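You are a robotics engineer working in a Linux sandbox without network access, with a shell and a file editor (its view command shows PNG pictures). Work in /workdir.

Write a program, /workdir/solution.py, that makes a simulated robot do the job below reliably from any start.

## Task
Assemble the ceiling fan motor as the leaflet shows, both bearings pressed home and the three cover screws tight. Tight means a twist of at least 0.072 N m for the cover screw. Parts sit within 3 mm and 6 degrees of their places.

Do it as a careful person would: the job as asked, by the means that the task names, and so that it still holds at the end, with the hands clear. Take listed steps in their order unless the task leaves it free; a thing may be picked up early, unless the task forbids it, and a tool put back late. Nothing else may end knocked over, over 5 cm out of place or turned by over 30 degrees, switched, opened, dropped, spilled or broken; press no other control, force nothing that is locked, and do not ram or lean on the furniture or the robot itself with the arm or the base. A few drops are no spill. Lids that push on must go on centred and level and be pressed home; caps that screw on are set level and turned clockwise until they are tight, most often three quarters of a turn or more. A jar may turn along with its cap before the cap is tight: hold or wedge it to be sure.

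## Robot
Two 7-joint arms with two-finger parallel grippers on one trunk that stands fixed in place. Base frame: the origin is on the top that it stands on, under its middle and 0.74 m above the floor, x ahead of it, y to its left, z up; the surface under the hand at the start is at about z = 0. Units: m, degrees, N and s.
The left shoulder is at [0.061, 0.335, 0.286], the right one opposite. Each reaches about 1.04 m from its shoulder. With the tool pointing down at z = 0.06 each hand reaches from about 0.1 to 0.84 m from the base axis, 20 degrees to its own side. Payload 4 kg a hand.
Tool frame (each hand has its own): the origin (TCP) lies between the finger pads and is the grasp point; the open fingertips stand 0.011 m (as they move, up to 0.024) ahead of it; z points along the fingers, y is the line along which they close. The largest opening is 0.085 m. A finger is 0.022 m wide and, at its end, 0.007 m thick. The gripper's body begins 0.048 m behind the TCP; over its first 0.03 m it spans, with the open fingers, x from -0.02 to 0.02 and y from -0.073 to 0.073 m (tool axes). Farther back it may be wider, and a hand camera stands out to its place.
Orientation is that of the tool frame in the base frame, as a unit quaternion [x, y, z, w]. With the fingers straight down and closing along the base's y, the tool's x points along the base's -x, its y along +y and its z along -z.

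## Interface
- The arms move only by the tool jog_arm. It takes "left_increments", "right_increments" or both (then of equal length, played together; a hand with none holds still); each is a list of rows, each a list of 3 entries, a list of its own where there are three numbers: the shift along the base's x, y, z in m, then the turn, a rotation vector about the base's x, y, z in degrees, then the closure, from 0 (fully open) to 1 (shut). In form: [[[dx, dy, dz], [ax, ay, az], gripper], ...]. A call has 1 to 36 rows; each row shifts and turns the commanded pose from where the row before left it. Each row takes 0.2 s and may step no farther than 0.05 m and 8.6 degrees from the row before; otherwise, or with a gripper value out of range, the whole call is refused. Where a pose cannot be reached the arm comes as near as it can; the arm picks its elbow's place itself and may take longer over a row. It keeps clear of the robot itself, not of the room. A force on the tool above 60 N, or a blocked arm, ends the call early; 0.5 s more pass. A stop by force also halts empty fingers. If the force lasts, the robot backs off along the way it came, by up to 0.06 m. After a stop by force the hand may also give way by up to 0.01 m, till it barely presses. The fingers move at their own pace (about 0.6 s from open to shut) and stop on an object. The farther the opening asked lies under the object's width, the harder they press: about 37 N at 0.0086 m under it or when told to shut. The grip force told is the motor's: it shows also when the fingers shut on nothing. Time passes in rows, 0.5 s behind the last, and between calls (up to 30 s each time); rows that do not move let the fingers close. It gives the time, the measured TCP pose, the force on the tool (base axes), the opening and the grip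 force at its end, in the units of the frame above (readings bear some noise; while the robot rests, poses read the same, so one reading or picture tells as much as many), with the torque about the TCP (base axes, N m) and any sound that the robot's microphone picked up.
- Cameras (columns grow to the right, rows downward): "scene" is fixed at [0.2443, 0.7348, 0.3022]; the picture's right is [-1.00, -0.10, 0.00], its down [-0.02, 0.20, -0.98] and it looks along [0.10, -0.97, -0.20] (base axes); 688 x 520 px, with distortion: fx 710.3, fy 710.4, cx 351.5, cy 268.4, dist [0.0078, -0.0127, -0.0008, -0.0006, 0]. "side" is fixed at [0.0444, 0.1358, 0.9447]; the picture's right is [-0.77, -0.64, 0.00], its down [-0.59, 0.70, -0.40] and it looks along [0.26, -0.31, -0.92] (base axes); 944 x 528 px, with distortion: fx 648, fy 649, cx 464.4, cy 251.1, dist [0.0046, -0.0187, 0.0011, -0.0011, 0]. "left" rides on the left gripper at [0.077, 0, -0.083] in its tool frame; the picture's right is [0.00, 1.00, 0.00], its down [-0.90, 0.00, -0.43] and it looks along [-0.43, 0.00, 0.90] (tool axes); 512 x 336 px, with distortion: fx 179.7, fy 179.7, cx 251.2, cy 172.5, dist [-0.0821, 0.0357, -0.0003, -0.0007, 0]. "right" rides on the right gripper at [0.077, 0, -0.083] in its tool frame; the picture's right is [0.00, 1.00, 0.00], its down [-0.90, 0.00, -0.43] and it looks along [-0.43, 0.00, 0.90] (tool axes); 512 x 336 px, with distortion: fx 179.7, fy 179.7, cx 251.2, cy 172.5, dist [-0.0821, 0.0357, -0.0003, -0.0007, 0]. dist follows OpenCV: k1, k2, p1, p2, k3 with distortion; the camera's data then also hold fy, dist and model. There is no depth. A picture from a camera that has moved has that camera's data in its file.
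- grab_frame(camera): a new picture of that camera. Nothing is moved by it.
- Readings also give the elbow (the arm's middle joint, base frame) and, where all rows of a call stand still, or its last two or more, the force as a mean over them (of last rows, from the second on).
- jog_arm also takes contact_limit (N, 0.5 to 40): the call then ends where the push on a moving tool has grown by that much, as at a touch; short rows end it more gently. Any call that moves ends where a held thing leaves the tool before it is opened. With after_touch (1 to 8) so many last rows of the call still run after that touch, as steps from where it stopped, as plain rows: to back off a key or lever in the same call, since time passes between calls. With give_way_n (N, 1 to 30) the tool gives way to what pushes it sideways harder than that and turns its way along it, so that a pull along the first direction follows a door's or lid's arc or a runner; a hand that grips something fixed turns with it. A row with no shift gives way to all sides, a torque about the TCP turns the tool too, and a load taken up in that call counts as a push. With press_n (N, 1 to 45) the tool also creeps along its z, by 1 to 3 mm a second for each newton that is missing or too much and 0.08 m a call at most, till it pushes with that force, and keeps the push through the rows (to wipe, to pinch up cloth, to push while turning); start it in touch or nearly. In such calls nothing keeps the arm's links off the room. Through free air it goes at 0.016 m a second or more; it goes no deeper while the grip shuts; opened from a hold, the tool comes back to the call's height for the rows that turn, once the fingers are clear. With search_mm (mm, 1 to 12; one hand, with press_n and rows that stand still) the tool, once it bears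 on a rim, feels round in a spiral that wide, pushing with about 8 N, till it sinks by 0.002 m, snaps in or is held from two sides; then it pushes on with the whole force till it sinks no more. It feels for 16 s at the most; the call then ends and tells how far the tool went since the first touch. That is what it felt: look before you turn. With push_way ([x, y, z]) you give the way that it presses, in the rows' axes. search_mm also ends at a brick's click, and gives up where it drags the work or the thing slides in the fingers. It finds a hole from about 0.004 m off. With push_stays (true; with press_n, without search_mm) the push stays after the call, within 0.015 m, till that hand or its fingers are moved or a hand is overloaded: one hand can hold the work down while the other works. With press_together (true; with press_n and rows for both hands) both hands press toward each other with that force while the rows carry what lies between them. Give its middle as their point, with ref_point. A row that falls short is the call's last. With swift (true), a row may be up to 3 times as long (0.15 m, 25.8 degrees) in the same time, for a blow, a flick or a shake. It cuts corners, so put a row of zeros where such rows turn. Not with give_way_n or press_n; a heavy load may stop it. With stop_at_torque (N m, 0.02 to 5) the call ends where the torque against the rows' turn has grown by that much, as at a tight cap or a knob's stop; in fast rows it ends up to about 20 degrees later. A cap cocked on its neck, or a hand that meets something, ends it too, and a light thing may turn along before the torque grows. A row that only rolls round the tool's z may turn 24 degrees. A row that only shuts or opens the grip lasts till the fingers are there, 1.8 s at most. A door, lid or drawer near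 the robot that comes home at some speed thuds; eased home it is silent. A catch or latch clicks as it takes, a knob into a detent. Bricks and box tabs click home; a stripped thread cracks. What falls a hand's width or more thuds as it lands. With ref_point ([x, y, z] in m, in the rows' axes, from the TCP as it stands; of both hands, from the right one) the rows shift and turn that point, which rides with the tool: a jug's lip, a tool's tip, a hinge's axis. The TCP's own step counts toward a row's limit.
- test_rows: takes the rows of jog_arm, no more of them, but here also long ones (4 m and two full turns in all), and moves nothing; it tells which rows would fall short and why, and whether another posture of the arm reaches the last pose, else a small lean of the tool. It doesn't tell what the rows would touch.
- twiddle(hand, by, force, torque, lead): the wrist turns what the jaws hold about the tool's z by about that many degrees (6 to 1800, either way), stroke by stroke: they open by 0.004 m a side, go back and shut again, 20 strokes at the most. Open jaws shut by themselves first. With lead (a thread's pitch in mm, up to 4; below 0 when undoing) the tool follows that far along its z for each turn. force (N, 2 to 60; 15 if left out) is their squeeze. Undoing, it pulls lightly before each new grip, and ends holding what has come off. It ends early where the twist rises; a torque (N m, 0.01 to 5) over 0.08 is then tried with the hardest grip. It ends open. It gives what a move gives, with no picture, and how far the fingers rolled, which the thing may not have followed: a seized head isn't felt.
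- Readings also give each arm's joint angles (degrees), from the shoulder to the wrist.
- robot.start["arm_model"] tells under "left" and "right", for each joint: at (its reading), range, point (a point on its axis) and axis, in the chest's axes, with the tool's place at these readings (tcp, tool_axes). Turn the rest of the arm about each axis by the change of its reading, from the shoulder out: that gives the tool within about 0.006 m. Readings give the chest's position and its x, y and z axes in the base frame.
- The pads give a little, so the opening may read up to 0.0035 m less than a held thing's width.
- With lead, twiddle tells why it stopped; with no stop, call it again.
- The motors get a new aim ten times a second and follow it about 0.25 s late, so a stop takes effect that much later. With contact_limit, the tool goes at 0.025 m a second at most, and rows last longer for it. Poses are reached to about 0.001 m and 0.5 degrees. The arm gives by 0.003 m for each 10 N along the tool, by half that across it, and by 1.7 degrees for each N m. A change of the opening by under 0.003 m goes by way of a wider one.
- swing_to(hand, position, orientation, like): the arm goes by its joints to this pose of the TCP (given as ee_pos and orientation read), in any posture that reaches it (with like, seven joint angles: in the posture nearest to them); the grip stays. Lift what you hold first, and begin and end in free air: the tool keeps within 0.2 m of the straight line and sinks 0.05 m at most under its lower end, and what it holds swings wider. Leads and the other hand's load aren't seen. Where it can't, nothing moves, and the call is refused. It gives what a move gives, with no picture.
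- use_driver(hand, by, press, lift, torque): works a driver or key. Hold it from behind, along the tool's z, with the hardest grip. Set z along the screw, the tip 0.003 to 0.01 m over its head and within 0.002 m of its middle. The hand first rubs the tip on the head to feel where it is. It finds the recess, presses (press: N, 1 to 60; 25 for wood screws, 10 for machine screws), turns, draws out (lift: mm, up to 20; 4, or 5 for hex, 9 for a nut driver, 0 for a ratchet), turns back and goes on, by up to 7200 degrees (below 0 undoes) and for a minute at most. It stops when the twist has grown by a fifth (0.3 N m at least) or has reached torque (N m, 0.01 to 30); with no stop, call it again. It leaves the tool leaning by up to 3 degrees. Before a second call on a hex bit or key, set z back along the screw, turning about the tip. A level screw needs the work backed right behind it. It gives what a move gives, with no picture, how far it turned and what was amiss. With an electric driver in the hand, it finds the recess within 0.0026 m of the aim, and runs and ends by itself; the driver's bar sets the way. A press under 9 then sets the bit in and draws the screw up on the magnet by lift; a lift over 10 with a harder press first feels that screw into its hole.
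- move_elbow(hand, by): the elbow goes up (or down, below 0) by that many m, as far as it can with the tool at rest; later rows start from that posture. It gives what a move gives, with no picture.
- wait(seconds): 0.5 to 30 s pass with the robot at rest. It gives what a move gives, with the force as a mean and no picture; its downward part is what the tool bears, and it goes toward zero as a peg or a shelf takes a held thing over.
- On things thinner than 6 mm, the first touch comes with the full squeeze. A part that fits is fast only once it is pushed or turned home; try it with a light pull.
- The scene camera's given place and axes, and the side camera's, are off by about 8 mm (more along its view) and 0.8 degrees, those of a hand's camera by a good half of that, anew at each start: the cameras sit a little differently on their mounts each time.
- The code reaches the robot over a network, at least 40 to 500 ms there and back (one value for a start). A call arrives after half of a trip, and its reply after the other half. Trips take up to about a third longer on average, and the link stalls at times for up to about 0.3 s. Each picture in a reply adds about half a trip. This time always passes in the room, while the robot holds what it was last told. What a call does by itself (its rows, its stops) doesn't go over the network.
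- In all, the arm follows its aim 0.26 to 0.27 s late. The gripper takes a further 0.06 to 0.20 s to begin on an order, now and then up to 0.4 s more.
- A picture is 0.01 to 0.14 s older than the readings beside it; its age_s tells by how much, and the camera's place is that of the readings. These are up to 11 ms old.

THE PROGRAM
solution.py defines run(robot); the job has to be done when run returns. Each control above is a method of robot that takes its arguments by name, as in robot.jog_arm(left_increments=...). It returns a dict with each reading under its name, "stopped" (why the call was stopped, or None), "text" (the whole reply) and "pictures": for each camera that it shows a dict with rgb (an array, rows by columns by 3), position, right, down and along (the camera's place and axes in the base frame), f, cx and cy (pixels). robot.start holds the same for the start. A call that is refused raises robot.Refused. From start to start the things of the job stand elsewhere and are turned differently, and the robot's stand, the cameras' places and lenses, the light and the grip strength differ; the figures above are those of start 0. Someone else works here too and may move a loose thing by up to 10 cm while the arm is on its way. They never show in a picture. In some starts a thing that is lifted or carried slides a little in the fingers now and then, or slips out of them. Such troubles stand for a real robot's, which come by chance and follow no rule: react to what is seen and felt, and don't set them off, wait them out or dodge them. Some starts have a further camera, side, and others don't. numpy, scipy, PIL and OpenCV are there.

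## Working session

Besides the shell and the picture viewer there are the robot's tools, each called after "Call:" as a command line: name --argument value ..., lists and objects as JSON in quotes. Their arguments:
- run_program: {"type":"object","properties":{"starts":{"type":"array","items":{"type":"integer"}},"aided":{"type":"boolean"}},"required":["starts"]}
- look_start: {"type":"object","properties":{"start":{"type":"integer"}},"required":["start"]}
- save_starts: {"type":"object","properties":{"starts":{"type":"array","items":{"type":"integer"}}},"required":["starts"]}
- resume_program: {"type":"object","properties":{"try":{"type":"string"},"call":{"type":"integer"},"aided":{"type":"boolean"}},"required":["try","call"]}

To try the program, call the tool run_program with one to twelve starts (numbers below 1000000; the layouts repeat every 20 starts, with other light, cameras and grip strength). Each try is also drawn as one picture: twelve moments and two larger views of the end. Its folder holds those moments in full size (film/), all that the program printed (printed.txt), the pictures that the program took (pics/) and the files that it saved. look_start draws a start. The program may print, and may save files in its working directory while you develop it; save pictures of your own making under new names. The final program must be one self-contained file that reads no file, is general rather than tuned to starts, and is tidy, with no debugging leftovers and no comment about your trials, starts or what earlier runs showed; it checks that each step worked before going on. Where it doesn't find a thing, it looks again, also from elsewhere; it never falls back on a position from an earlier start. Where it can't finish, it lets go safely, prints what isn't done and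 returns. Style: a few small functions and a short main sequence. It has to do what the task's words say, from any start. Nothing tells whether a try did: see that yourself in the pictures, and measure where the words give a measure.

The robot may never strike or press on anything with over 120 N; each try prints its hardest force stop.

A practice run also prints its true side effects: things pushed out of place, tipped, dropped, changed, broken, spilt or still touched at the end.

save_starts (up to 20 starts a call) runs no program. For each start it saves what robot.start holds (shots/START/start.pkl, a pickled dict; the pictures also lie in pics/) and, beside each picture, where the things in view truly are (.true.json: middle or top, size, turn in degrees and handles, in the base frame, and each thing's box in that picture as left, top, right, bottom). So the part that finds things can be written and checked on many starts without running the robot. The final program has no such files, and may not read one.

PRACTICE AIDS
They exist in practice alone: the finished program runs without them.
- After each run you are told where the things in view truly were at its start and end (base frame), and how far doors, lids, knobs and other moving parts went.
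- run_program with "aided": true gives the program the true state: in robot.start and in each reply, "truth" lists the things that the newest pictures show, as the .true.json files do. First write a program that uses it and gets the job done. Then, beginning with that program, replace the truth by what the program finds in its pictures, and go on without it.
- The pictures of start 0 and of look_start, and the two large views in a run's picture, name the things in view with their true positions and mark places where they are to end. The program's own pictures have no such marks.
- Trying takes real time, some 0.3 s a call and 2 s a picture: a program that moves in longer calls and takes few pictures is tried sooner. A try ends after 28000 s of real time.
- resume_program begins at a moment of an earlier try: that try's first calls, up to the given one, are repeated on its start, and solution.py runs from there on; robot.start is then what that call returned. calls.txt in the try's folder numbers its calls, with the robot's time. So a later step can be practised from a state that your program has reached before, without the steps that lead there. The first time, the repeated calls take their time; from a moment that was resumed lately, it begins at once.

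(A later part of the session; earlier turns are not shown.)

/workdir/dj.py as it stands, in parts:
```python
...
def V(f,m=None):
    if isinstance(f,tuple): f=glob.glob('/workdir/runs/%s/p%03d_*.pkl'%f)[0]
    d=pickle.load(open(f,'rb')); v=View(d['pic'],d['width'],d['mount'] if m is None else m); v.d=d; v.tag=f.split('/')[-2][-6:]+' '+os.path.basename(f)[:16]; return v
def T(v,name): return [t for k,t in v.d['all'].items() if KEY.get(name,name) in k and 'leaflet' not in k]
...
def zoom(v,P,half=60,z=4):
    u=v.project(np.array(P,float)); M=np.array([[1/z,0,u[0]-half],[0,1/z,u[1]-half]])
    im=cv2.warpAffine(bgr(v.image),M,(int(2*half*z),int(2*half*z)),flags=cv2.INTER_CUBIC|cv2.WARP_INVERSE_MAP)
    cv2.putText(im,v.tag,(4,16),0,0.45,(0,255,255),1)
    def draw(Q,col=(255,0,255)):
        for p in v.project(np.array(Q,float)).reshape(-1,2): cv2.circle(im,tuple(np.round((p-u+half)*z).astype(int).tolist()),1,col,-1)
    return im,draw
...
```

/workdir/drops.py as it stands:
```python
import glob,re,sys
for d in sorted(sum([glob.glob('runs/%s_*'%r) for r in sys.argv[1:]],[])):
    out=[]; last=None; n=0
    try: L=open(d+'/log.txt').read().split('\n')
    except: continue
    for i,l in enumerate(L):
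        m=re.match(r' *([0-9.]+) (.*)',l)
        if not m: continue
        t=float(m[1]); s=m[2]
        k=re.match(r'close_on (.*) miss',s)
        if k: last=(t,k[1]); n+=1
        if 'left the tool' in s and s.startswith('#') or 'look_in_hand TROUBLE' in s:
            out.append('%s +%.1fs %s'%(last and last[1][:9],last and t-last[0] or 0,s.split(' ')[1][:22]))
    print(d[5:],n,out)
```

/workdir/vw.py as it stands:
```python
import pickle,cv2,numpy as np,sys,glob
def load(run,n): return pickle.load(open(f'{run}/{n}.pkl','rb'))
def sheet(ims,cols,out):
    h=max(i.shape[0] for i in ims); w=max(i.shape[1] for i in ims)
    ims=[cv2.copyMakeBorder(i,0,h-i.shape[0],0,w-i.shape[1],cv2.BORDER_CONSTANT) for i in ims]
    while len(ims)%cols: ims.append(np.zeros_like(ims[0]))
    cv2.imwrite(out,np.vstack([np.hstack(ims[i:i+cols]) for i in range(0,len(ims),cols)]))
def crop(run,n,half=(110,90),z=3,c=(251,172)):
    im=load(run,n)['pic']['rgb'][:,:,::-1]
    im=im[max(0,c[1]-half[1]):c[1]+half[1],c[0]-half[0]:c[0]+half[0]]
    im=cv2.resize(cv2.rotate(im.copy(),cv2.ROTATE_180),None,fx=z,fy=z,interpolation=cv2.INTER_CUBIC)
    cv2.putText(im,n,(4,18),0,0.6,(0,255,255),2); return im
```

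```bash
cd /workdir; cat lg.sh st.sh; grep -h "=====" runs/023_start*/log.txt | grep -E "bearing|seal" | awk '{print $0}' | cut -c1-110; python drops.py 023
```

```text
#!/bin/bash
# lg.sh run start from to [n]
grep -v "^ *[0-9.]* aim\|TROUBLE in\|text: t\|fit_circles \['\(view_motor\|screws_near\|stator_pose\|measure\)" runs/$1_start$2/log.txt | sed -n "/$3/,/$4/p" | sed 's/_logged.*//; s/ {}$//; s/move\/sink\/sink contac=/sink /' | cut -c1-${6:-190} | head -${5:-60}
#!/bin/bash
# st.sh run start [range] : driver phase summary; plain strokes are shown as dots
sed -n '/===== set screw 3/,$p' runs/$1_start$2/log.txt | grep -E "^ *[0-9.]+ (stroke|snug|touch|feel_tip|TROUBLE|=====|insert|set_down)" | sed 's/stroke z //; s/screw \[(\[/s /; s/\.0,/,/g; s/\.0\]/]/g; s/)\]$//; s/  */ /g; s/rose 0 //; s/True call.*//; s/ j7 [-0-9]*//' | cut -c1-150 | awk -v all="$4" '{ if (all=="" && $0 ~ /^ ?[0-9.]+ \[[0-9.]+ [0-9.]+ [0-9.]+ [0-9.]+ ?\] off/ && prev) {printf "%s ", $5; d=1} else { if (d) print ""; d=0; print; }; prev = ($0 ~ /^ ?[0-9.]+ \[[0-9.]+ [0-9.]+ [0-9.]+ [0-9.]+ ?\] off/) }' | sed -n "${3:-1,60}p"
 147.7 ===== press the black bearing home True snap call 103 real 207
 423.5 ===== press the red bearing home True snap call 321 real 559
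1424.8 ===== fit the dust seal True None call 923 real 2550
 175.7 ===== press the black bearing home True snap call 106 real 241
 574.2 ===== press the red bearing home True snap call 383 real 709
1827.9 ===== fit the dust seal True None call 1093 real 3094
 158.4 ===== press the black bearing home True snap call 102 real 209
 431.3 ===== press the red bearing home True snap call 302 real 554
 159.4 ===== press the black bearing home True snap call 104 real 215
 421.4 ===== press the red bearing home True snap call 295 real 551
1482.3 ===== fit the dust seal True None call 923 real 2652
 145.8 ===== press the black bearing home True snap call 103 real 224
 384.1 ===== press the red bearing home True snap call 291 real 535
 142.4 ===== press the black bearing home True snap call 103 real 199
 388.8 ===== press the red bearing home True snap call 299 real 530
1514.8 ===== fit the dust seal True None call 1031 real 2747
 177.0 ===== press the black bearing home True snap call 103 real 251
 586.6 ===== press the red bearing home True snap call 363 real 753
 144.5 ===== press the black bearing home True snap call 99 real 229
 399.9 ===== press the red bearing home True snap call 287 real 567
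1517.9 ===== fit the dust seal True None call 962 real 2786
 175.5 ===== press the black bearing home True snap call 101 real 237
 484.6 ===== press the red bearing home True snap call 298 real 606
 140.7 ===== press the black bearing home True snap call 100 real 219
 383.4 ===== press the red bearing home True snap call 297 real 543
1433.7 ===== fit the dust seal True None call 981 real 2647
 148.4 ===== press the black bearing home True snap call 106 real 230
 441.7 ===== press the red bearing home True snap call 341 real 608
1753.0 ===== fit the dust seal True None call 1170 real 3066
 150.2 ===== press the black bearing home True snap call 102 real 220
 418.8 ===== press the red bearing home True snap call 310 real 568
1478.6 ===== fit the dust seal True None call 954 real 2653
023_start0 10 []
023_start1 12 ['rotor rin +9.8s TROUBLE', 'rotor rin +11.9s travel/carry/set_down', 'large red +3.7s travel/carry/place']
023_start12 16 []
023_start18 10 []
023_start2 11 ['screw +1.4s move/pinch_screw/set_s']
023_start23 11 []
023_start26 18 ['rotor rin +3.9s travel/carry/place', 'large red +3.9s travel/carry/place']
023_start29 10 []
023_start31 9 []
023_start35 10 []
023_start36 13 ['large red +3.3s TROUBLE']
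023_start8 10 []
```

```bash
cd /workdir; ./lg.sh 023 2 "===== fit the upper" "TROUBLE in set screw 1 : the fingers missed" 80 230
```

```text
 598.3 ===== fit the upper cover True None call 452 real 858
 601.8 #455 p057_find_screw_set_screw
 601.8 fit_circles ['find_screw'] shift [0.1 0.  0. ] tilt 0.0 q 1.00
 601.8 find_screw [ 0.5043 -0.3348  0.033 ] err [-0.7  0.2  0. ] tilt 0.0/0
 616.5 close_on screw miss [-0.2 -0.9 -0.3] w 0.0087 grip 37.1
 617.9 #472 move/pinch_screw/set_screw  [0.5076, -0.337, 0.134] F [0.6, -1.1, 1.2] T [0.07, 0.03, 0.04] w 0.0 row 5: the held thing left the tool
 619.2 pinch_screw TROUBLE the screw did not come up
 625.7 #478 p058_find_screw_set_screw
 625.7 fit_circles ['find_screw'] shift [ 1.5 -2.4  0. ] tilt 0.0 q 0.72
 625.7 find_screw [ 0.5099 -0.3437  0.033 ] err [-3.1  5.3 -3. ] tilt 0.0/78
 639.7 close_on TROUBLE the fingers missed the screw
 639.7 pinch_screw TROUBLE the fingers missed the screw
 646.8 #499 p059_find_screw_set_screw
 646.8 fit_circles ['find_screw'] shift [-0.1 -0.   0. ] tilt 0.0 q 0.94
 646.8 find_screw [ 0.5046 -0.3646  0.033 ] err [-0.4  0.4  0. ] tilt 0.0/0
 656.1 #510 move/aim/close_on contac=5 [0.5065, -0.3686, 0.0737] F [0.5, 0.3, 1.6] T [-0.13, 0.01, 0.01] w 0.022 row 1: touch
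 657.2 close_on TROUBLE the fingers met something beside the screw
 657.2 pinch_screw TROUBLE the fingers met something beside the screw
 663.3 #516 p060_find_screw_set_screw
 663.3 fit_circles ['find_screw'] shift [0.1 0.1 0. ] tilt 0.0 q 0.96
 663.3 find_screw [ 0.504  -0.3649  0.033 ] err [-1.   0.1  0. ] tilt 0.0/0
 678.1 close_on TROUBLE the fingers missed the screw
 678.1 pinch_screw TROUBLE the fingers missed the screw
 684.8 #537 p061_find_screw_set_screw
 684.8 fit_circles ['find_screw'] shift [-0.2  0.1  0. ] tilt 0.0 q 1.00
 684.8 find_screw [ 0.5043 -0.3654  0.033 ] err [-0.7 -0.4  0. ] tilt 0.0/0
 692.0 #546 move/aim/close_on contac=5 [0.5052, -0.3694, 0.0738] F [-0.3, 1.1, -0.2] T [-0.05, 0.0, -0.02] w 0.0221 row 3: touch
 693.5 close_on TROUBLE the fingers met something beside the screw
 693.5 pinch_screw TROUBLE the fingers met something beside the screw
 699.4 #552 p062_find_screw_set_screw
 699.4 fit_circles ['find_screw'] shift [-0.8  0.3  0. ] tilt 0.0 q 0.83
 699.4 find_screw [ 0.5044 -0.365   0.033 ] err [-0.6  0.   0. ] tilt 0.0/0
 711.2 close_on TROUBLE the fingers met something beside the screw
 711.2 pinch_screw TROUBLE the fingers met something beside the screw
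 717.1 #571 p063_find_screw_set_screw
 717.1 fit_circles ['find_screw'] shift [-0.3  0.2  0. ] tilt 0.0 q 1.00
 717.1 find_screw [ 0.5047 -0.3651  0.033 ] err [-0.3 -0.1  0. ] tilt 0.0/0
 726.1 #581 move/aim/close_on contac=5 [0.5063, -0.3685, 0.0738] F [-0.6, -0.2, 0.4] T [-0.04, 0.02, -0.04] w 0.0221 row 1: touch
 727.2 close_on TROUBLE the fingers met something beside the screw
 727.2 pinch_screw TROUBLE the fingers met something beside the screw
 733.3 #587 p064_find_screw_set_screw
 733.3 fit_circles ['find_screw'] shift [-0.1 -0.1  0. ] tilt 0.0 q 0.87
 733.3 find_screw [ 0.5044 -0.3654  0.033 ] err [-0.6 -0.4  0. ] tilt 0.0/0
 747.8 close_on TROUBLE the fingers missed the screw
 747.8 pinch_screw TROUBLE the fingers missed the screw
 752.0 ===== set screw 1 False None call 605 real 1044
 753.5 >>> t 753.5 real 1046
```

```bash
cd /workdir; ./lg.sh 023 12 "===== set screw 1" "===== set screw 3" 60 230; ./st.sh 023 12 1,45
```

```text
 564.9 ===== set screw 1 True None call 399 real 760
 570.2 #402 p051_find_screw_set_screw
 570.2 fit_circles ['find_screw'] shift [-0.4  0.6  0. ] tilt 0.0 q 0.74
 570.2 find_screw [ 0.5056 -0.0646  0.033 ] err [0.6 0.4 0. ] tilt 0.0/0
 584.8 close_on screw miss [ 0.3 -0.4 -0.1] w 0.0089 grip 40.9
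 588.3 pinch_screw held [ 8.1 -0.  34.6] w 0.0089
 595.2 #421 p052_set_screw
 603.0 #428 sink 3.5 [0.3981, -0.1441, 0.0729] F [0.1, 0.0, 0.2] T [0.0, -0.03, -0.01] w 0.0089 row 8: touch
 605.4    sunk: foot [ 0.3978 -0.143   0.0373] F [0.1, 0.0, 0.2] T [0.0, -0.03, -0.01]
 607.8 insert screw
 610.3 #433 p053_check_screw_set_screw
 610.3 check_screw seen 0.78 err [-1.4  3.1 -2. ] tilt 0.0/44 [([0.399, -0.146, 0.045], 44)]
 610.3 ===== set screw 2 True None call 433 real 824
 617.1 #436 p054_find_screw_set_screw
 617.1 fit_circles ['find_screw'] shift [-0.3 -0.   0. ] tilt 0.0 q 0.51
 617.1 find_screw [ 0.5057 -0.095   0.033 ] err [0.7 0.  0. ] tilt 0.0/0
 631.9 close_on screw miss [-0.   0.5  0.4] w 0.0086 grip 40.6
 635.3 pinch_screw held [ 7.2 -0.  35.4] w 0.0086
 639.6 #455 p055_set_screw
 647.4 #462 sink 3.5 [0.3972, -0.0121, 0.078] F [-0.2, 0.1, 0.7] T [0.01, 0.01, -0.01] w 0.0086 row 6: touch
 649.3    sunk: foot [ 0.3969 -0.0141  0.0419] F [-0.2, 0.1, 0.7] T [0.01, 0.01, -0.01]
 654.7 #469 sink 3.5 [0.399, -0.0126, 0.0728] F [-0.4, 0.0, -0.7] T [0.02, -0.01, 0.04] w 0.0086 row 7: touch
 656.8    sunk: foot [ 0.3987 -0.0146  0.0367] F [-0.4, 0.0, -0.7] T [0.02, -0.01, 0.04]
 659.2 insert screw
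 661.7 #474 p056_check_screw_set_screw
 661.7 check_screw seen 0.96 err [-0.1  1.1  0. ] tilt 0.0/0 [([0.398, -0.015, 0.043], 0)]
 661.7 ===== set screw 3 True None call 474 real 908
 661.7 ===== set screw 3 True None call 474 real 908
 706.7 touch -1.3
 709.4 feel_tip held [ 0. 0.4 129.9] w 0.0259 true mid [array([-2.1, 0.4, 52.8]
 735.2 [50.4 49. 48.8 48.6] off [0.6 0.6] tip [ 0. 0.4 129.9] mid [-0.9 0.6 52.5] s -1, 0, 42], -83, 0
48. 47.4] 47. 46.2] 45.6] 45.1] 44.6] 
 921.5 [44.4 44.2 44.2] off [-0. -0.] rose 1 tip [ 0.6 -0. 129.9] mid [-1.1 -0.5 53.1] s -1, -0, 38], 164, 0
 925.1 snug True T [-0.11, 0.03, 0.16] mid [-1.5 0.3 53.1] s -1, -1, 38], 158, 0
 927.9 ===== tighten screw 1 True None call 615 real 1532
 947.1 [44.7 43.2] off [-1. 0.6] tip [ 0.6 -0. 129.9] mid [-0.8 -0.1 53.1] s 2, -4, 45], 104, 31
 954.1 touch 0.1
 962.3 [43.2] off [-0.4 0.7] tip [ 0.6 -0. 130. ] mid [-0.1 -0.1 52.2] s 2, -3, 46], 99, 29
 972.7 [43.3] off [0. 2.3] tip [ 0.6 -0. 130. ] mid [ 0.1 -0.3 52.3] s -1, -5, 45], 98, 31
 982.3 [43.3] off [0.9 0.3] tip [ 0.6 -0. 130. ] mid [-0.2 0.2 52.3] s 2, -5, 45], 97, 44
 992.8 [43.2] off [-0.6 0.6] tip [ 0.6 -0. 130. ] mid [-0.6 -0.2 53.2] s 4, -1, 45], 99, 39
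1000.1 touch 0.1
1010.4 [43.4] off [-1.1 0.7] tip [ 0.6 -0. 130.1] mid [-0.8 -0.4 52.5] s 2, -5, 45], 99, 38
1020.5 [43.] off [0.1 0.6] tip [ 0.6 -0. 130.1] mid [ 0. -0.2 52.1] s 4, -3, 45], 99, 38
1034.0 [46.3 43.3] off [1.3 0.3] tip [ 0.6 -0. 130.1] mid [-0.3 -0.7 53.4] s -3, -2, 45], 58, 48
1049.2 [43.6 43.2] off [-0.3 0. ] tip [ 0.6 -0. 130.1] mid [-0.3 -0.2 53.3] s -4, -5, 45], 53, 50
1056.1 touch -0.1
1068.3 [43.1] off [0.1 0.2] tip [ 0.6 -0. 130. ] mid [ 0.3 0. 52.1] s -3, -7, 45], 53, 50
1078.8 [43.2] off [ 0.6 -1. ] tip [ 0.6 -0. 130. ] mid [-0.1 0.1 52.2] s -1, -8, 45], 53, 50
1092.0 [45.5 43.3] off [ 1.8 -0.4] tip [ 0.6 -0. 130. ] mid [-1.4 -0.4 52.3] s -0, -8, 45], 53, 51
1104.4 [43.2] off [ 0.4 -1. ] tip [ 0.6 -0. 130. ] mid [-0.3 -0.3 52.2] s 3, -6, 45], 55, 48
1111.8 touch 0.3
1122.2 [42.9] off [-0.2 -0.1] tip [ 0.6 -0. 130.3] mid [ 0. -0.3 52.2] s 5, -5, 45], 55, 48
1132.6 [43.] off [-0.9 -0.2] tip [ 0.6 -0. 130.3] mid [-0.5 -0.1 52.3] s 4, -2, 45], 56, 47
1142.8 [42.9] off [0.3 0.7] tip [ 0.6 -0. 130.3] mid [-0.3 -0.5 53.2] s 4, -3, 44], 27, 90
1152.9 [43.4] off [-0.9 -0.2] tip [ 0.6 -0. 130.3] mid [-0.4 -0.5 52.7] s 4, -1, 44], 27, 90
1160.2 touch -0.3
1179.2 [46.9 46.8 46.8 43.2] off [-0.4 0. ] tip [ 0.6 -0. 130. ] mid [ 0. -0.1 53.2] s -5, -6, 44], -158, 90
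1181.0 TROUBLE in tighten screw 2 : the bit does not turn the screw
1192.3 touch -0.0
1195.0 feel_tip held [ 2.5 -0.6 130. ] w 0.0259 true mid [array([-0.4, 0. , 52.2]
1211.6 insert screwdriver
1257.3 touch -1.4
1260.0 feel_tip held [ 0. 0.4 129.6] w 0.0261 true mid [array([-3.6, -0.2, 52.2]
1270.7 [42.7] off [-0.4 0.1] tip [ 0. 0.4 129.6] mid [-2.7 0.1 52.2] s -1, -7, 44], -157, 90
1277.8 touch 0.2
1288.2 [43.1] off [-0.7 -0. ] tip [ 0. 0.4 129.8] mid [-2.7 0.2 52.9] s -2, -7, 44], -156, 90
1298.7 [43.2] off [ 0.8 -1. ] tip [ 0. 0.4 129.8] mid [-2.3 -0.5 52. ] s -6, -6, 44], -155, 90
1308.8 [42.9] off [-0.8 -0.9] tip [ 0. 0.4 129.8] mid [-2.8 0.2 52.7] s -1, -8, 44], -155, 90
1319.0 [43.1] off [1. 0.] tip [ 0. 0.4 129.8] mid [-2.3 -0.1 51.9] s -3, -6, 44], -154, 90
1326.4 touch 0.0
1335.8 [42.5] off [-0.6 -0.9] tip [ 0. 0.4 129.8] mid [-2.7 -0.2 52.3] s -3, -9, 44], -154, 90
```

```bash
cd /workdir; ./st.sh 023 31 1,70
```

```text
 742.3 ===== set screw 3 True None call 467 real 981
 793.9 touch -1.2
 796.9 feel_tip held [ 0. 0.4 129.3] w 0.0261 true mid [array([-1.2, -0. , 51.6]
 825.5 [49.2 49. 48.6 48.4] off [0.2 0.5] tip [ 0. 0.4 129.3] mid [-2. -0.1 51.8] s -0, 1, 42], -83, 0
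47.8] 47.2] 46.6] 46. 45.3] 44.8] 44.2] 
1023.1 [44.3 44.1] off [-0.2 0.3] rose 1 tip [ 0.3 -0.2 129.3] mid [-0.9 0.8 52.5] s 0, 1, 38], 163, 0
1028.8 snug True T [-0.11, -0.01, 0.17] mid [-0.5 0.4 52.4] s 0, 0, 38], 154, 0
1032.0 ===== tighten screw 1 True None call 606 real 1675
1049.0 [53.1] off [-0.9 0.3] tip [ 0.3 -0.2 129.3] mid [-1.6 1. 52.5] s 4, -1, 43], 139, 22
1057.2 touch 0.1
1073.1 [53. 49.8 48.6 48.4] off [ 0.1 -0.4] tip [ 0.3 -0.2 129.5] mid [-1.8 0. 51.9] s 0, 1, 42], -13, 0
48. 47.4] 46.9] 46.4] 45.7] 45.3] 44.3] 
1270.9 [44.6 44.4 44.3] off [-0.2 0.4] rose 1 tip [ -0.7 0.1 129.5] mid [-0.8 0.4 52.8] s -0, 0, 38], 123, 0
1276.6 snug True T [-0.01, 0.05, 0.22] mid [-0.9 -0.7 52.7] s -1, 0, 38], 113, 0
1279.8 ===== tighten screw 2 True None call 719 real 2200
1297.4 [52. 51.5] off [0.1 0.3] tip [ -0.7 0.1 129.5] mid [-0.3 0.3 52. ] s 1, -3, 43], -177, 0
1305.1 touch -0.1
1320.8 [51.9 51.5] off [0.7 0.5] tip [ -0.7 0.1 129.4] mid [-0.6 0.1 51.9] s -0, -3, 43], 167, 0
1336.3 [52. 51.2] off [-0.2 -0.8] tip [ -0.7 0.1 129.4] mid [-0.8 -0.2 52.6] s -1, -1, 42], 114, 0
1355.1 [51.8 45.4 43.2] off [0.2 0.9] tip [ -0.7 0.1 129.4] mid [-0.2 -0.3 52.6] s 1, -6, 42], 93, 0
1376.6 [51.9 49.1 45.4 45. ] off [1.6 0.9] tip [ -0.7 0.1 129.4] mid [ 0. -0.9 52.4] s -2, 0, 42], -128, 0
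1384.7 touch -0.2
1402.0 [43.2] off [-0.6 0.6] tip [ -1.4 1.3 129.1] mid [ 0.6 0.5 52.4] s -0, -2, 42], -128, 0
1409.7 touch -0.1
1421.4 [43.5] off [-0.6 0.6] tip [ -1.4 1.3 129.1] mid [ 0.5 0.5 52.6] s -0, -2, 42], -128, 0
1431.9 [50.7] off [-1. -0.7] tip [ -1.4 1.3 129.1] mid [ 0. 1. 51.8] s -2, -1, 42], -128, 0
1443.5 [43.2] off [-0.3 0.8] tip [ -1.4 1.3 129.1] mid [ 0.9 0.4 52.3] s 1, -4, 42], -128, 0
1453.5 [45.5 43.2] off [-0.1 1.1] tip [ -1.4 1.3 129.1] mid [ 1.2 0.2 52.3] s 1, -0, 42], -128, 0
1461.0 touch 0.0
1477.0 [45.5 43.2] off [-0.4 0.3] tip [ -1.4 1.3 129.1] mid [ 1.4 0.2 52.3] s -1, -4, 42], -128, 0
1486.8 [43.3] off [-0.5 1.4] tip [ -1.4 1.3 129.1] mid [ 1.1 0.9 52.4] s 2, -3, 42], -128, 0
1497.3 [48.5 43.2] off [-0.9 -0.4] tip [ -1.4 1.3 129.1] mid [ 2.1 0.5 52.3] s -1, 1, 42], -146, 0
1509.5 [50.4] off [-0.6 -0.5] tip [ -1.4 1.3 129.1] mid [ 0.8 0.9 51.5] s -4, -1, 42], -146, 0
1517.5 touch -0.1
1532.3 [45.3 39.2] off [ 0.3 -0. ] tip [ -1.4 1.3 129. ] mid [ 3. 0.3 52.2] s -3, -4, 42], -147, 0
1545.7 [43.3] off [-0.4 0.8] tip [ -1.4 1.3 129. ] mid [ 1.9 0.8 52.3] s -1, -6, 42], -147, 0
1555.0 [43.] off [-0.8 0.4] tip [ -1.4 1.3 129. ] mid [ 1. 0.4 52. ] s 2, -6, 42], -147, 0
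1566.5 [42.9] off [-0.3 0.8] tip [ -1.4 1.3 129. ] mid [ 1.2 0.3 51.9] s 4, -4, 42], -147, 0
1574.2 touch -0.3
1588.3 [47.9 43.4] off [-0.2 0. ] tip [ -1.4 1.3 128.7] mid [ 2.7 0.4 52.1] s 5, -1, 42], -147, 0
1596.3 [49.6] off [0.9 1. ] tip [ -1.4 1.3 128.7] mid [ 1.9 0.6 52.3] s 3, 0, 42], -147, 0
1605.5 [50.3] off [0.5 0.9] tip [ -1.4 1.3 128.7] mid [ 2.3 0.9 52. ] s 1, 2, 42], -147, 0
1619.4 [48.6 43.2] off [0.9 1. ] tip [ -1.4 1.3 128.7] mid [ 1.9 -0.3 51.9] s -2, 2, 42], -147, 0
1628.5 touch -13.8
1649.7 [59.8 57.1 53.2 51. ] off [1.6 1.4] rose 1 tip [ -1.4 1.3 114.9] mid [ 3.8 -1. 51.9] s -8, -5, 42], -148, 0
1657.4 touch 13.0
1677.0 [50.6 39.3] off [-0.3 0.3] tip [ -1.4 1.3 127.8] mid [ 4.6 -0.5 52.2] s -2, 1, 42], -148, 0
1687.7 touch -14.2
1700.4 [58.4] off [1. 2.3] tip [ -1.4 1.3 113.7] mid [ 3. 1.3 51. ] s -3, -1, 42], -148, 0
1707.4 touch 14.2
1722.3 [48.1 36.7] off [0.1 1.4] tip [ -1.4 1.3 127.9] mid [ 3.6 0.6 50.6] s -1, -0, 42], -148, 0
1732.7 touch -14.4
1745.0 [57.6] off [1.2 1.1] tip [ -1.4 1.3 113.5] mid [ 2.8 0.9 51. ] s -4, -1, 42], -148, 0
1752.2 touch 14.4
1767.3 [45.1 37.3] off [0.1 0.6] tip [ -1.4 1.3 127.8] mid [ 3.9 0.3 51.2] s -2, -0, 42], -148, 0
1777.4 touch -14.3
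1789.5 [57.] off [-0.5 1.3] tip [ -1.4 1.3 113.6] mid [ 2.6 1.1 51.6] s -2, -2, 42], -148, 0
1796.5 touch 13.6
1811.8 [45.2 38.2] off [0.8 0.3] tip [ -1.4 1.3 127.2] mid [ 4.1 0.5 51.4] s -3, -0, 42], -148, 0
1823.0 touch TROUBLE the screwdriver touches nothing
1823.0 TROUBLE in tighten screw 3 : the screwdriver touches nothing
1837.2 touch TROUBLE the screwdriver touches nothing
1837.2 feel_tip TROUBLE the screwdriver touches nothing
1848.8 touch TROUBLE the screwdriver touches nothing
1848.8 feel_tip TROUBLE the screwdriver touches nothing
1860.7 touch TROUBLE the screwdriver touches nothing
1860.7 feel_tip TROUBLE the screwdriver touches nothing
1871.3 set_down screwdriver
1894.6 TROUBLE in tighten screw 3 : the holes in the block do not show
1918.4 TROUBLE in tighten screw 3 : the holes in the block do not show
```

```bash
cd /workdir; ./st.sh 023 26 1,75
```

```text
 849.6 ===== set screw 3 True None call 533 real 1227
 898.5 touch -1.3
 901.5 feel_tip held [ 0.5 -0.1 130. ] w 0.0261 true mid [array([-0.4, 0. , 52.7]
 929.9 [51.7 49.9 48.8 48.4] off [0.2 0.1] tip [ 0.5 -0.1 130. ] mid [ 0.3 0.3 52.4] s -0, 0, 42], 38, 0
48. 47.5] 46.5] 46. 45.4] 44.8] 44.3] 
1132.7 [45.2 44.1 44.1] off [0.1 0.1] rose 1 tip [ -1.3 0. 130. ] mid [-0.9 0.1 53.1] s -0, -1, 38], -154, 0
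1137.2 snug True T [0.06, 0.07, 0.17] mid [-0.9 -0.3 52.9] s -1, -1, 38], -162, 0
1140.5 ===== tighten screw 1 True None call 670 real 1894
1161.4 [52. 49.7 48.7 48.3] off [-0.5 -1. ] tip [ -1.3 0. 130. ] mid [-0.4 -0.1 52.3] s 0, 0, 42], -49, 0
47.7] 47.3] 46.8] 46.3] 45.5] 44.9] 44.2] 
1369.0 [46.3 45.5] off [-0.2 0.2] rose 1 tip [ -2.1 -0. 130. ] mid [-1. -0.2 54.5] s 0, -0, 38], 146, 0
1373.5 snug True T [-0.08, 0.05, 0.17] mid [-1.2 -0.1 54.5] s -0, -1, 38], 140, 0
1376.7 ===== tighten screw 2 True None call 778 real 2383
1388.5 [57.5] off [-2.2 -1.7] tip [ -2.1 -0. 130. ] mid [-0.4 -1. 61.5] s -2, -1, 43], -68, 0
1396.4 touch 8.7
1413.1 [51.8 49.4 43. ] off [-0.2 0.3] tip [ -2.1 -0. 138.7] mid [ 0.5 -0.6 61.7] s -6, -3, 43], -115, 0
1421.2 touch -0.1
1445.8 [51.9 51. 46.9 43.2] off [ 0.7 -0.9] tip [ -2.1 -0. 138.6] mid [ 1.3 -0.9 61.8] s -8, -2, 43], 173, 0
1463.8 [43.1] off [-0.3 -0.7] tip [ -2.1 -0. 138.6] mid [ 1. -0.3 60.7] s -10, -2, 43], 175, 0
1475.9 [43.2] off [ 0.7 -0.2] tip [ -2.1 -0. 138.6] mid [ 0.5 0.4 60.8] s -7, -5, 43], 175, 0
1490.3 [51.6 43.2] off [-0.3 0.9] tip [ -2.1 -0. 138.6] mid [ 0.5 0.2 61.8] s -6, -2, 43], 152, 0
1497.6 touch 8.4
1507.8 [43.4] off [0.1 0.1] tip [ -2.1 -0. 147. ] mid [ 0.7 -0.2 61.4] s -7, -1, 43], 152, 0
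1516.1 touch 0.2
1524.8 [43.] off [0.3 0.6] tip [ -2.1 -0. 147.2] mid [ 0.3 -0.8 61.2] s -9, -5, 43], 152, 0
1537.2 [43.2] off [ 0.4 -0.4] tip [ -2.1 -0. 147.2] mid [ 0.4 -0.1 61.4] s -6, -3, 43], 152, 0
1549.1 [44.4 34.6] off [-0.4 1.1] tip [ -2.1 -0. 147.2] mid [-0.2 0.2 61.8] s -8, -3, 43], 152, 0
1563.4 [42.5] off [0.7 0.7] tip [ -2.1 -0. 147.2] mid [ 0.4 -0.4 60.7] s -12, -4, 43], 152, 0
1572.4 touch -6.2
1586.7 [49.5 40.7] off [0.1 1.5] tip [ -2.1 -0. 141. ] mid [ 0.5 0.4 61.7] s -12, -5, 43], 152, 0
1595.4 touch 5.9
1612.1 [48.6 35.1] off [-0.6 0.2] tip [ -2.1 -0. 146.9] mid [ 0.7 0.1 62. ] s -11, -4, 43], 152, 0
1621.7 touch 0.2
1638.4 [49.1 34.7] off [ 0.5 -1.1] tip [ -2.1 -0. 147.1] mid [-0.1 0.1 61.8] s -12, -4, 43], 152, 0
1652.0 [49.4 35. ] off [0.3 0.6] tip [ -2.1 -0. 147.1] mid [ 0.7 0.4 62.1] s -9, -8, 42], 152, 0
1667.4 [49.7 36.9] off [-0.6 0.3] tip [ -2.1 -0. 147.1] mid [ 0.4 0.4 64. ] s -6, -7, 42], 152, 0
1685.0 [49. 37.1] off [0.3 1.2] tip [ -2.1 -0. 147.1] mid [ 0.2 -0.2 64.2] s -4, -7, 42], 152, 0
1693.8 touch 3.5
1695.7 TROUBLE in tighten screw 3 : the screwdriver has slid in the fingers
1707.7 touch -8.1
1710.8 feel_tip held [ 1. -0.6 142.5] w 0.0253 true mid [array([ 0.1, -0. , 64.7]
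1725.8 insert screwdriver
1780.6 touch -1.1
1783.7 feel_tip held [ 0. 0.4 129.8] w 0.0252 true mid [array([-0.9, 0.3, 52.6]
1796.9 [43.3] off [ 0.2 -0.2] tip [ 0. 0.4 129.8] mid [-1.5 -0.3 53.1] s -8, -3, 43], 152, 0
1804.1 touch 8.4
1811.7 [42.8] off [0. 0.] tip [ 0. 0.4 138.2] mid [-0.3 -0.1 52. ] s -7, -4, 43], 152, 0
1820.0 touch 0.1
1832.1 [42.8] off [-0. -0.1] tip [ 0. 0.4 138.3] mid [-0.5 0.1 52.1] s -7, -4, 43], 152, 0
1844.1 [42.6] off [-0.1 -0.2] tip [ 0. 0.4 138.3] mid [-1.2 -0.3 51.9] s -10, -3, 43], 152, 0
1853.9 [42.6] off [-0.1 0. ] tip [ 0. 0.4 138.3] mid [-0.7 0.3 52.9] s -6, -6, 43], 152, 0
1862.6 [42.8] off [1.3 0.4] tip [ 0. 0.4 138.3] mid [-0.9 0.3 52.1] s -8, -2, 43], 152, 0
1870.8 touch -0.0
1881.7 [43.2] off [ 0.2 -0.6] tip [ 0. 0.4 138.3] mid [-1.1 -0.2 52.5] s -9, -5, 43], 152, 0
1893.7 [41.9] off [ 0.6 -0.4] tip [ 0. 0.4 138.3] mid [-0.8 0.1 52.2] s -6, -3, 43], 152, 0
1901.3 [42.1] off [ 0.5 -0.9] tip [ 0. 0.4 138.3] mid [-0.8 -0.2 52.4] s -9, -1, 43], 152, 0
1913.4 [42.8] off [-0.3 0.1] tip [ 0. 0.4 138.3] mid [-0.8 -0.5 52.1] s -11, -4, 43], 152, 0
1921.8 touch 0.1
1934.0 [42.8] off [-0.4 -0.1] tip [ 0. 0.4 138.4] mid [-0.5 -0.5 52.2] s -10, -6, 43], 152, 0
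1943.8 [43.] off [-0.5 -0.3] tip [ 0. 0.4 138.4] mid [-0.5 -0.2 52.4] s -8, -7, 43], 152, 0
1955.9 [41.9] off [-0.6 -0.4] tip [ 0. 0.4 138.4] mid [-0.7 -0.1 52.3] s -6, -7, 43], 152, 0
1967.9 [42.8] off [ 0.4 -0.7] tip [ 0. 0.4 138.4] mid [-0.5 -0.6 52.2] s -5, -5, 43], 152, 0
1976.0 touch -0.0
1988.1 [43.1] off [-0.2 0.2] tip [ 0. 0.4 138.4] mid [-0.1 -0. 52.5] s -3, -4, 43], 152, 0
2003.3 [44. 42.6] off [ 0.9 -0.1] tip [ 0. 0.4 138.4] mid [-0.3 0.4 52. ] s -5, -1, 42], 96, 0
2012.7 [43.1] off [-0.6 0.9] tip [ 0. 0.4 138.4] mid [-0.6 -0.7 52.5] s -6, -1, 42], 96, 0
2020.3 [43.4] off [-0.4 -0.7] tip [ 0. 0.4 138.4] mid [-1. 0.1 52.8] s -8, 1, 42], 96, 0
2029.1 touch -2.6
2044.3 [45.5 37.3] off [0.5 0.5] tip [ 0. 0.4 135.8] mid [-1. -0. 53.1] s -10, -1, 42], 96, 0
2052.9 touch 2.4
2069.6 [45.3 35. ] off [0.5 0.2] tip [ 0. 0.4 138.2] mid [-0.7 0.1 53.2] s -9, -1, 42], 96, 0
2078.5 touch -0.0
2095.2 [45.1 34.9] off [0.3 1.2] tip [ 0. 0.4 138.2] mid [-0.4 0.3 53.1] s -12, -3, 42], 96, 0
2098.1 TROUBLE in tighten screw 3 : the bit does not turn the screw
2109.9 touch -8.2
```

```bash
cd /workdir; for s in 0 2 8 18 23 26 29 31 35 36 1 12; do echo "-- $s"; grep -E "check_screw seen" runs/023_start$s/log.txt | cut -c1-130; done
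```

```text
-- 0
 547.8 check_screw seen 0.98 err [-1.4  1.6  0. ] tilt 0.0/0 [([0.285, -0.08, 0.043], 0)]
 589.9 check_screw seen 1.00 err [-0.9  0.6  0. ] tilt 0.0/0 [([0.396, -0.144, 0.043], 0)]
 637.2 check_screw seen 0.96 err [-1.4  1.7  0. ] tilt 0.0/0 [([0.397, -0.016, 0.043], 0)]
-- 2
-- 8
 551.4 check_screw seen 0.95 err [-1.   0.2  0. ] tilt 0.0/0 [([0.285, -0.382, 0.043], 0)]
 590.5 check_screw seen 0.98 err [-0.8 -1.5  0. ] tilt 0.0/0 [([0.397, -0.444, 0.043], 0)]
 630.3 check_screw seen 0.80 err [ 0.2 -0.4  0. ] tilt 0.0/0 [([0.395, -0.316, 0.043], 0)]
-- 18
 557.1 check_screw seen 0.97 err [0.  1.1 0. ] tilt 0.0/0 [([0.285, -0.131, 0.043], 0)]
 602.9 check_screw seen 0.99 err [-0.1 -1.2  0. ] tilt 0.0/0 [([0.397, -0.193, 0.043], 0)]
 647.1 check_screw seen 0.95 err [ 1.6 -0.2  0. ] tilt 0.0/0 [([0.395, -0.065, 0.043], 0)]
-- 23
 509.4 check_screw seen 0.96 err [-1.1 -0.4  0. ] tilt 0.0/0 [([0.472, -0.349, 0.043], 0)]
 551.6 check_screw seen 1.00 err [-0.5 -0.8  0. ] tilt 0.0/0 [([0.596, -0.315, 0.043], 0)]
 593.5 check_screw seen 0.96 err [-0.9  0.3  0. ] tilt 0.0/0 [([0.505, -0.225, 0.043], 0)]
-- 26
 742.9 check_screw seen 0.95 err [0.7 0.7 0. ] tilt 0.0/0 [([0.47, -0.349, 0.043], 0)]
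 795.7 check_screw seen 0.99 err [0.7 0.7 0. ] tilt 0.0/0 [([0.595, -0.317, 0.043], 0)]
 849.6 check_screw seen 0.96 err [0.5 1.  0. ] tilt 0.0/0 [([0.505, -0.225, 0.043], 0)]
-- 29
 526.6 check_screw seen 0.98 err [0.3 0.2 0. ] tilt 0.0/0 [([0.471, -0.349, 0.043], 0)]
 570.3 check_screw seen 1.00 err [0.  0.2 0. ] tilt 0.0/0 [([0.596, -0.316, 0.043], 0)]
 615.4 check_screw seen 0.99 err [-0.9  0.7  0. ] tilt 0.0/0 [([0.506, -0.225, 0.043], 0)]
-- 31
 637.9 check_screw seen 0.92 err [-0.3 -1.3  0. ] tilt 0.0/0 [([0.286, -0.079, 0.043], 0)]
 689.6 check_screw seen 0.83 err [-0.6 -0.9  0. ] tilt 0.0/24 [([0.398, -0.144, 0.043], 24)]
 742.3 check_screw seen 0.92 err [-0.5  0.1  0. ] tilt 0.0/0 [([0.398, -0.016, 0.043], 0)]
-- 35
 506.9 check_screw seen 0.98 err [-0.8 -0.4  0. ] tilt 0.0/0 [([0.286, -0.079, 0.043], 0)]
 589.1 check_screw seen 1.00 err [1.4 0.1 0. ] tilt 0.0/0 [([0.395, -0.145, 0.043], 0)]
 630.9 check_screw seen 0.99 err [0.5 0.1 0. ] tilt 0.0/0 [([0.397, -0.016, 0.043], 0)]
-- 36
 568.8 check_screw seen 0.98 err [-0.6  0.1  0. ] tilt 0.0/0 [([0.285, -0.078, 0.043], 0)]
 622.6 check_screw seen 1.00 err [1.  1.4 0. ] tilt 0.0/0 [([0.395, -0.144, 0.043], 0)]
 664.8 check_screw seen 0.98 err [-0.7  1.4  0. ] tilt 0.0/0 [([0.397, -0.015, 0.043], 0)]
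-- 1
 723.6 check_screw seen 0.97 err [-1.2  1.4  0. ] tilt 0.0/0 [([0.286, -0.08, 0.043], 0)]
 774.8 check_screw seen 0.99 err [-0.4  1.   0. ] tilt 0.0/0 [([0.397, -0.144, 0.043], 0)]
 825.0 check_screw seen 0.97 err [ 0.5 -1.  -1. ] tilt 0.0/0 [([0.396, -0.013, 0.044], 0)]
-- 12
 564.9 check_screw seen 0.92 err [-0.  -0.2  0. ] tilt 0.0/0 [([0.286, -0.078, 0.043], 0)]
 610.3 check_screw seen 0.78 err [-1.4  3.1 -2. ] tilt 0.0/44 [([0.399, -0.146, 0.045], 44)]
 661.7 check_screw seen 0.96 err [-0.1  1.1  0. ] tilt 0.0/0 [([0.398, -0.015, 0.043], 0)]
```

```bash
cd /workdir; cat drops.py; ls runs | cut -c1-3 | sort | uniq -c | tail -14; for r in 015 016 017 018 019 020 021 022; do python drops.py $r 2>/dev/null; done
```

```text
import glob,re,sys
for d in sorted(sum([glob.glob('runs/%s_*'%r) for r in sys.argv[1:]],[])):
    out=[]; last=None; n=0
    try: L=open(d+'/log.txt').read().split('\n')
    except: continue
    for i,l in enumerate(L):
        m=re.match(r' *([0-9.]+) (.*)',l)
        if not m: continue
        t=float(m[1]); s=m[2]
        k=re.match(r'close_on (.*) miss',s)
        if k: last=(t,k[1]); n+=1
        if 'left the tool' in s and s.startswith('#') or 'look_in_hand TROUBLE' in s:
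            out.append('%s +%.1fs %s'%(last and last[1][:9],last and t-last[0] or 0,s.split(' ')[1][:22]))
    print(d[5:],n,out)
      1 010
      4 011
      3 012
     12 013
      3 014
     12 015
      1 016
     12 017
      1 018
      1 019
      1 020
      4 021
     12 022
     12 023
015_start0 0 []
015_start22 0 ['None +0.0s TROUBLE', 'None +0.0s TROUBLE', 'None +0.0s TROUBLE']
015_start23 0 ['None +0.0s TROUBLE']
015_start24 0 []
015_start26 0 ['None +0.0s travel/carry/put_in', 'None +0.0s move/rise/press']
015_start27 0 []
015_start30 0 ['None +0.0s travel/carry/put_in']
015_start32 0 []
015_start34 0 ['None +0.0s TROUBLE', 'None +0.0s travel/carry/set_down']
015_start37 0 []
015_start38 0 []
015_start39 0 ['None +0.0s TROUBLE']
016_start27 0 []
017_start0 0 []
017_start18 0 ['None +0.0s move/set_screw/logged']
017_start2 0 ['None +0.0s travel/carry/set_screw']
017_start23 0 ['None +0.0s travel/carry/place']
017_start26 0 ['None +0.0s travel/carry/place', 'None +0.0s travel/carry/place']
017_start29 0 []
017_start30 0 ['None +0.0s travel/carry/place', 'None +0.0s travel/carry/place']
017_start31 0 ['None +0.0s travel/carry/place']
017_start34 0 ['None +0.0s TROUBLE', 'None +0.0s move/rise/set_down', 'None +0.0s TROUBLE', 'None +0.0s move/rise/set_down', 'None +0.0s travel/carry/place']
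017_start5 0 []
017_start7 0 []
017_start8 0 ['None +0.0s TROUBLE', 'None +0.0s move/rise/set_down', 'None +0.0s TROUBLE', 'None +0.0s move/rise/set_down', 'None +0.0s travel/carry/place', 'None +0.0s TROUBLE', 'None +0.0s move/rise/set_down', 'None +0.0s TROUBLE', 'None +0.0s move/rise/set_down']
018_start0 0 []
019_start0 0 []
020_start0 0 []
021_start29 0 []
021_start31 0 []
021_start34 0 ['None +0.0s run', 'None +0.0s run']
021_start8 0 ['None +0.0s run', 'None +0.0s run']
022_start0 9 []
022_start18 9 []
022_start2 19 ['upper cov +0.0s move/rise/pick', 'upper cov +3.3s TROUBLE']
022_start23 1 ['small bla +8.6s TROUBLE']
022_start26 11 ['large red +52.2s move/rise/press']
022_start29 13 []
022_start30 12 ['small bla +3.7s travel/carry/place']
022_start31 12 []
022_start34 11 []
022_start35 12 ['large red +44.2s move/rise/press']
022_start36 14 ['rotor rin +4.0s travel/carry/place']
022_start8 13 []
```

```bash
cd /workdir; cat dj.py; ls runs/023_start2 | head -100 | tr '\n' ' '
```

```text
import sys,glob,pickle,os,time
for f in ('motion','vision','parts'): exec(open('/workdir/src/%s.py'%f).read())
from vw import sheet
np.set_printoptions(precision=4,suppress=True,linewidth=170)
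KEY = {'small black bearing': 'black bear', 'rotor ring': 'rotor', 'stator': 'wound', 'large red bearing': 'red bear', 'upper cover': 'upper', 'dust seal': 'seal', 'lower cover': 'lower', 'screw': 'cover screw', 'screwdriver': 'screwdr'}
def files(run,pat): return sorted(glob.glob('/workdir/runs/%s/p*%s*.pkl'%(run,pat)))
def V(f,m=None):
    if isinstance(f,tuple): f=glob.glob('/workdir/runs/%s/p%03d_*.pkl'%f)[0]
    d=pickle.load(open(f,'rb')); v=View(d['pic'],d['width'],d['mount'] if m is None else m); v.d=d; v.tag=f.split('/')[-2][-6:]+' '+os.path.basename(f)[:16]; return v
def T(v,name): return [t for k,t in v.d['all'].items() if KEY.get(name,name) in k and 'leaflet' not in k]
def bgr(a): return np.clip(a,0,255).astype(np.uint8)[...,::-1].copy()
def full(v):
    im=bgr(v.image); cv2.putText(im,v.tag,(4,16),0,0.5,(0,255,255),1); return im
def zoom(v,P,half=60,z=4):
    u=v.project(np.array(P,float)); M=np.array([[1/z,0,u[0]-half],[0,1/z,u[1]-half]])
    im=cv2.warpAffine(bgr(v.image),M,(int(2*half*z),int(2*half*z)),flags=cv2.INTER_CUBIC|cv2.WARP_INVERSE_MAP)
    cv2.putText(im,v.tag,(4,16),0,0.45,(0,255,255),1)
    def draw(Q,col=(255,0,255)):
        for p in v.project(np.array(Q,float)).reshape(-1,2): cv2.circle(im,tuple(np.round((p-u+half)*z).astype(int).tolist()),1,col,-1)
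    return im,draw
def held(v):
    R=Rot.from_quat(v.d['quat']); return v.tool_pos+R.apply(v.d['held'][0]), R*v.d['held'][1]
if __name__=='__main__':
    sheet([full(V((a.split(':')[0],int(n)))) for a in sys.argv[2:] for n in a.split(':')[1].split(',')],int(sys.argv[1]),'/workdir/v/a.png')
calls.txt film film.png log.txt p001_overview_survey_logged_work.pkl p002_overview_survey_logged_work.pkl p003_overview_survey_logged_work.pkl p004_overview_survey_logged_work.pkl p005_overview_survey_logged_work.pkl p006_calibrate_survey_logged.pkl p007_calibrate_survey_logged.pkl p008_calibrate_survey_logged.pkl p009_calibrate_survey_logged.pkl p010_calibrate_survey_logged.pkl p011_calibrate_survey_logged.pkl p012_note_small_part_survey_logged.pkl p013_note_small_part_survey_logged.pkl p014_note_small_part_survey_logged.pkl p015_inspect_find_place.pkl p016_pick_place_fit_black_bearing_logged.pkl p017_look_in_hand_pick_place_fit_black_bearin.pkl p018_look_in_hand_place_fit_black_bearing_log.pkl p019_view_motor_fit_ring_logged.pkl p020_view_motor_fit_ring_logged.pkl p021_inspect_find_place.pkl p022_pick_place_fit_ring_logged.pkl p023_look_in_hand_pick_place_fit_ring.pkl p024_look_in_hand_place_fit_ring_logged.pkl p025_view_motor_fit_stator_logged.pkl p026_view_motor_fit_stator_logged.pkl p027_inspect_find_place.pkl p028_inspect_find_place.pkl p029_inspect_find_place.pkl p030_pick_place_fit_stator_logged.pkl p031_look_in_hand_pick_place_fit_stator.pkl p032_look_in_hand_place_fit_stator_logged.pkl p033_view_motor_view_shaft_fit_red_bearing.pkl p034_view_motor_view_shaft_fit_red_bearing.pkl p035_inspect_find_place.pkl p036_pick_place_fit_red_bearing_logged.pkl p037_look_in_hand_pick_place_fit_red_bearing.pkl p038_look_in_hand_place_fit_red_bearing_logge.pkl p039_view_motor_view_shaft_fit_upper_cover.pkl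 p040_view_motor_view_shaft_fit_upper_cover.pkl p041_inspect_find_place.pkl p042_pick_place_fit_upper_cover_logged.pkl p043_look_in_hand_pick_place_fit_upper_cover.pkl p044_look_in_hand_place_fit_upper_cover_logge.pkl p045_view_motor_fit_upper_cover_logged.pkl p046_view_motor_fit_upper_cover_logged.pkl p047_pick_fit_upper_cover_logged_work.pkl p048_look_in_hand_pick_fit_upper_cover_logged.pkl p049_view_motor_view_shaft_fit_upper_cover.pkl p050_view_motor_view_shaft_fit_upper_cover.pkl p051_inspect_find_place.pkl p052_pick_place_fit_upper_cover_logged.pkl p053_look_in_hand_pick_place_fit_upper_cover.pkl p054_look_in_hand_place_fit_upper_cover_logge.pkl p055_view_motor_fit_upper_cover_logged.pkl p056_view_motor_fit_upper_cover_logged.pkl p057_find_screw_set_screw_logged_work.pkl p058_find_screw_set_screw_logged_work.pkl p059_find_screw_set_screw_logged_work.pkl p060_find_screw_set_screw_logged_work.pkl p061_find_screw_set_screw_logged_work.pkl p062_find_screw_set_screw_logged_work.pkl p063_find_screw_set_screw_logged_work.pkl p064_find_screw_set_screw_logged_work.pkl pics printed.txt solution.py state00.pk state01.pk state02.pk state03.pk state04.pk state05.pk state06.pk 
```

```bash
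cd /workdir; awk '$1>1810 && $1<1900' runs/023_start31/log.txt | cut -c1-220 | head -50; python - <<'E'
import pickle
s=pickle.load(open('/workdir/shots/0/start.pkl','rb'))
m=s['arm_model']['right']
for k,v in m.items(): print(k,v)
E
```

```text
1811.8 stroke z [45.2 38.2] off [0.8 0.3] rose 0 tip [ -1.4   1.3 127.2] j7 34 mid [ 4.1  0.5 51.4] screw [([-3.0, -0.0, 42.0], -148.0, 0)]
1823.0    sunk: foot [ 0.3898 -0.0101  0.0198] F [0.4, 2.1, -0.3] T [0.16, -0.06, 0.0]
1823.0 touch TROUBLE the screwdriver touches nothing
1823.0 TROUBLE in tighten screw 3 : the screwdriver touches nothing
1837.2    sunk: foot [ 0.5079 -0.1115  0.0157] F [1.5, 0.9, -0.3] T [0.0, -0.15, -0.01]
1837.2 touch TROUBLE the screwdriver touches nothing
1837.2 feel_tip TROUBLE the screwdriver touches nothing
1848.8    sunk: foot [ 0.5076 -0.1105  0.0164] F [-0.1, 0.5, -0.4] T [0.02, -0.1, -0.01]
1848.8 touch TROUBLE the screwdriver touches nothing
1848.8 feel_tip TROUBLE the screwdriver touches nothing
1860.7    sunk: foot [ 0.5085 -0.1115  0.0142] F [0.7, 0.1, -0.7] T [0.03, -0.07, -0.01]
1860.7 touch TROUBLE the screwdriver touches nothing
1860.7 feel_tip TROUBLE the screwdriver touches nothing
1867.1 #1066 move/sink/sink contac=4 [0.5043, -0.1263, 0.161] F [0.7, 0.7, -1.1] T [0.01, -0.03, 0.0] w 0.0256 row 17: touch {}
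1871.3    sunk: foot [ 0.5039 -0.1273  0.0338] F [0.7, 0.7, -1.1] T [0.01, -0.03, 0.0]
1871.3 set_down screwdriver
1880.3 #1073 p060_view_motor_tighten_logged
1887.9 #1077 p061_view_motor_tighten_logged
1887.9 fit_circles ['view_motor'] shift [-0.4 -1.9  0. ] tilt 0.0 q 0.70
1887.9 view_motor [ 0.3596 -0.082   0.    ] err [ 0.6 -1.   0. ] tilt 0.0/0 yaws [-91.0, -91.0]
1894.6 #1080 p062_take_driver_tighten_logged_work
1894.6 fit_holder TROUBLE the holes in the block do not show
1894.6 take_driver TROUBLE the holes in the block do not show
1894.6 TROUBLE in tighten screw 3 : the holes in the block do not show
at [-40.73, 37.32, -83.2, 89.8, 37.14, 85.99, 136.21]
range [[-175.0, 175.0], [-126.0, 126.0], [-175.0, 175.0], [2.0, 145.0], [-175.0, 175.0], [-117.0, 117.0], [-175.0, 175.0]]
point [[0.06, -0.33, -0.1283], [0.0565, -0.3341, 0.0], [0.149, -0.4221, 0.1673], [0.2423, -0.5015, 0.3385], [0.3893, -0.3539, 0.3279], [0.4655, -0.2807, 0.3206], [0.4655, -0.2806, 0.1532]]
axis [[0.0, 0.0, 1.0], [0.6525, 0.7578, 0.0], [-0.4594, 0.3956, -0.7952], [-0.5211, 0.605, 0.602], [-0.7209, -0.6896, 0.069], [-0.6913, 0.7226, -0.0004], [-0.0009, -0.0003, 1.0]]
slides [False, False, False, False, False, False, False]
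tcp [0.4657, -0.2805, 0.0111]
tool_axes [[-1.0, 0.0009, -0.0009], [0.0009, 1.0, 0.0003], [0.0009, 0.0003, -1.0]]
```

```bash
cd /workdir; python - <<'E'
from dj import *
ims=[]
for r,n in (('023_start2',57),('023_start2',58),('023_start2',59),('023_start2',64)):
    v=V((r,n)); im,d=zoom(v,[0.508,-0.36,0.043],40,5); ims.append(im); print([(t['centre'],t['yaw'],t['tilt']) for t in T(v,'screw')])
for r,n,P in (('023_start12',53,[0.398,-0.143,0.048]),('023_start12',56,[0.398,-0.015,0.048])):
    v=V((r,n)); im,d=zoom(v,P,40,5); ims.append(im)
sheet(ims,3,'/workdir/v/a.png')
E
```

```text
[([0.505, -0.335, 0.041], -90.0, 0), ([0.505, -0.365, 0.041], -90.0, 0), ([0.505, -0.395, 0.041], -90.0, 0)]
[([0.513, -0.349, 0.044], -161.0, 78), ([0.505, -0.365, 0.041], -90.0, 0), ([0.505, -0.395, 0.041], -90.0, 0)]
[([0.518, -0.348, 0.044], -159.0, 78), ([0.505, -0.365, 0.041], -90.0, 0), ([0.505, -0.395, 0.041], -90.0, 0)]
[([0.518, -0.348, 0.044], -159.0, 78), ([0.505, -0.365, 0.041], -89.0, 0), ([0.505, -0.395, 0.041], -90.0, 0)]
```

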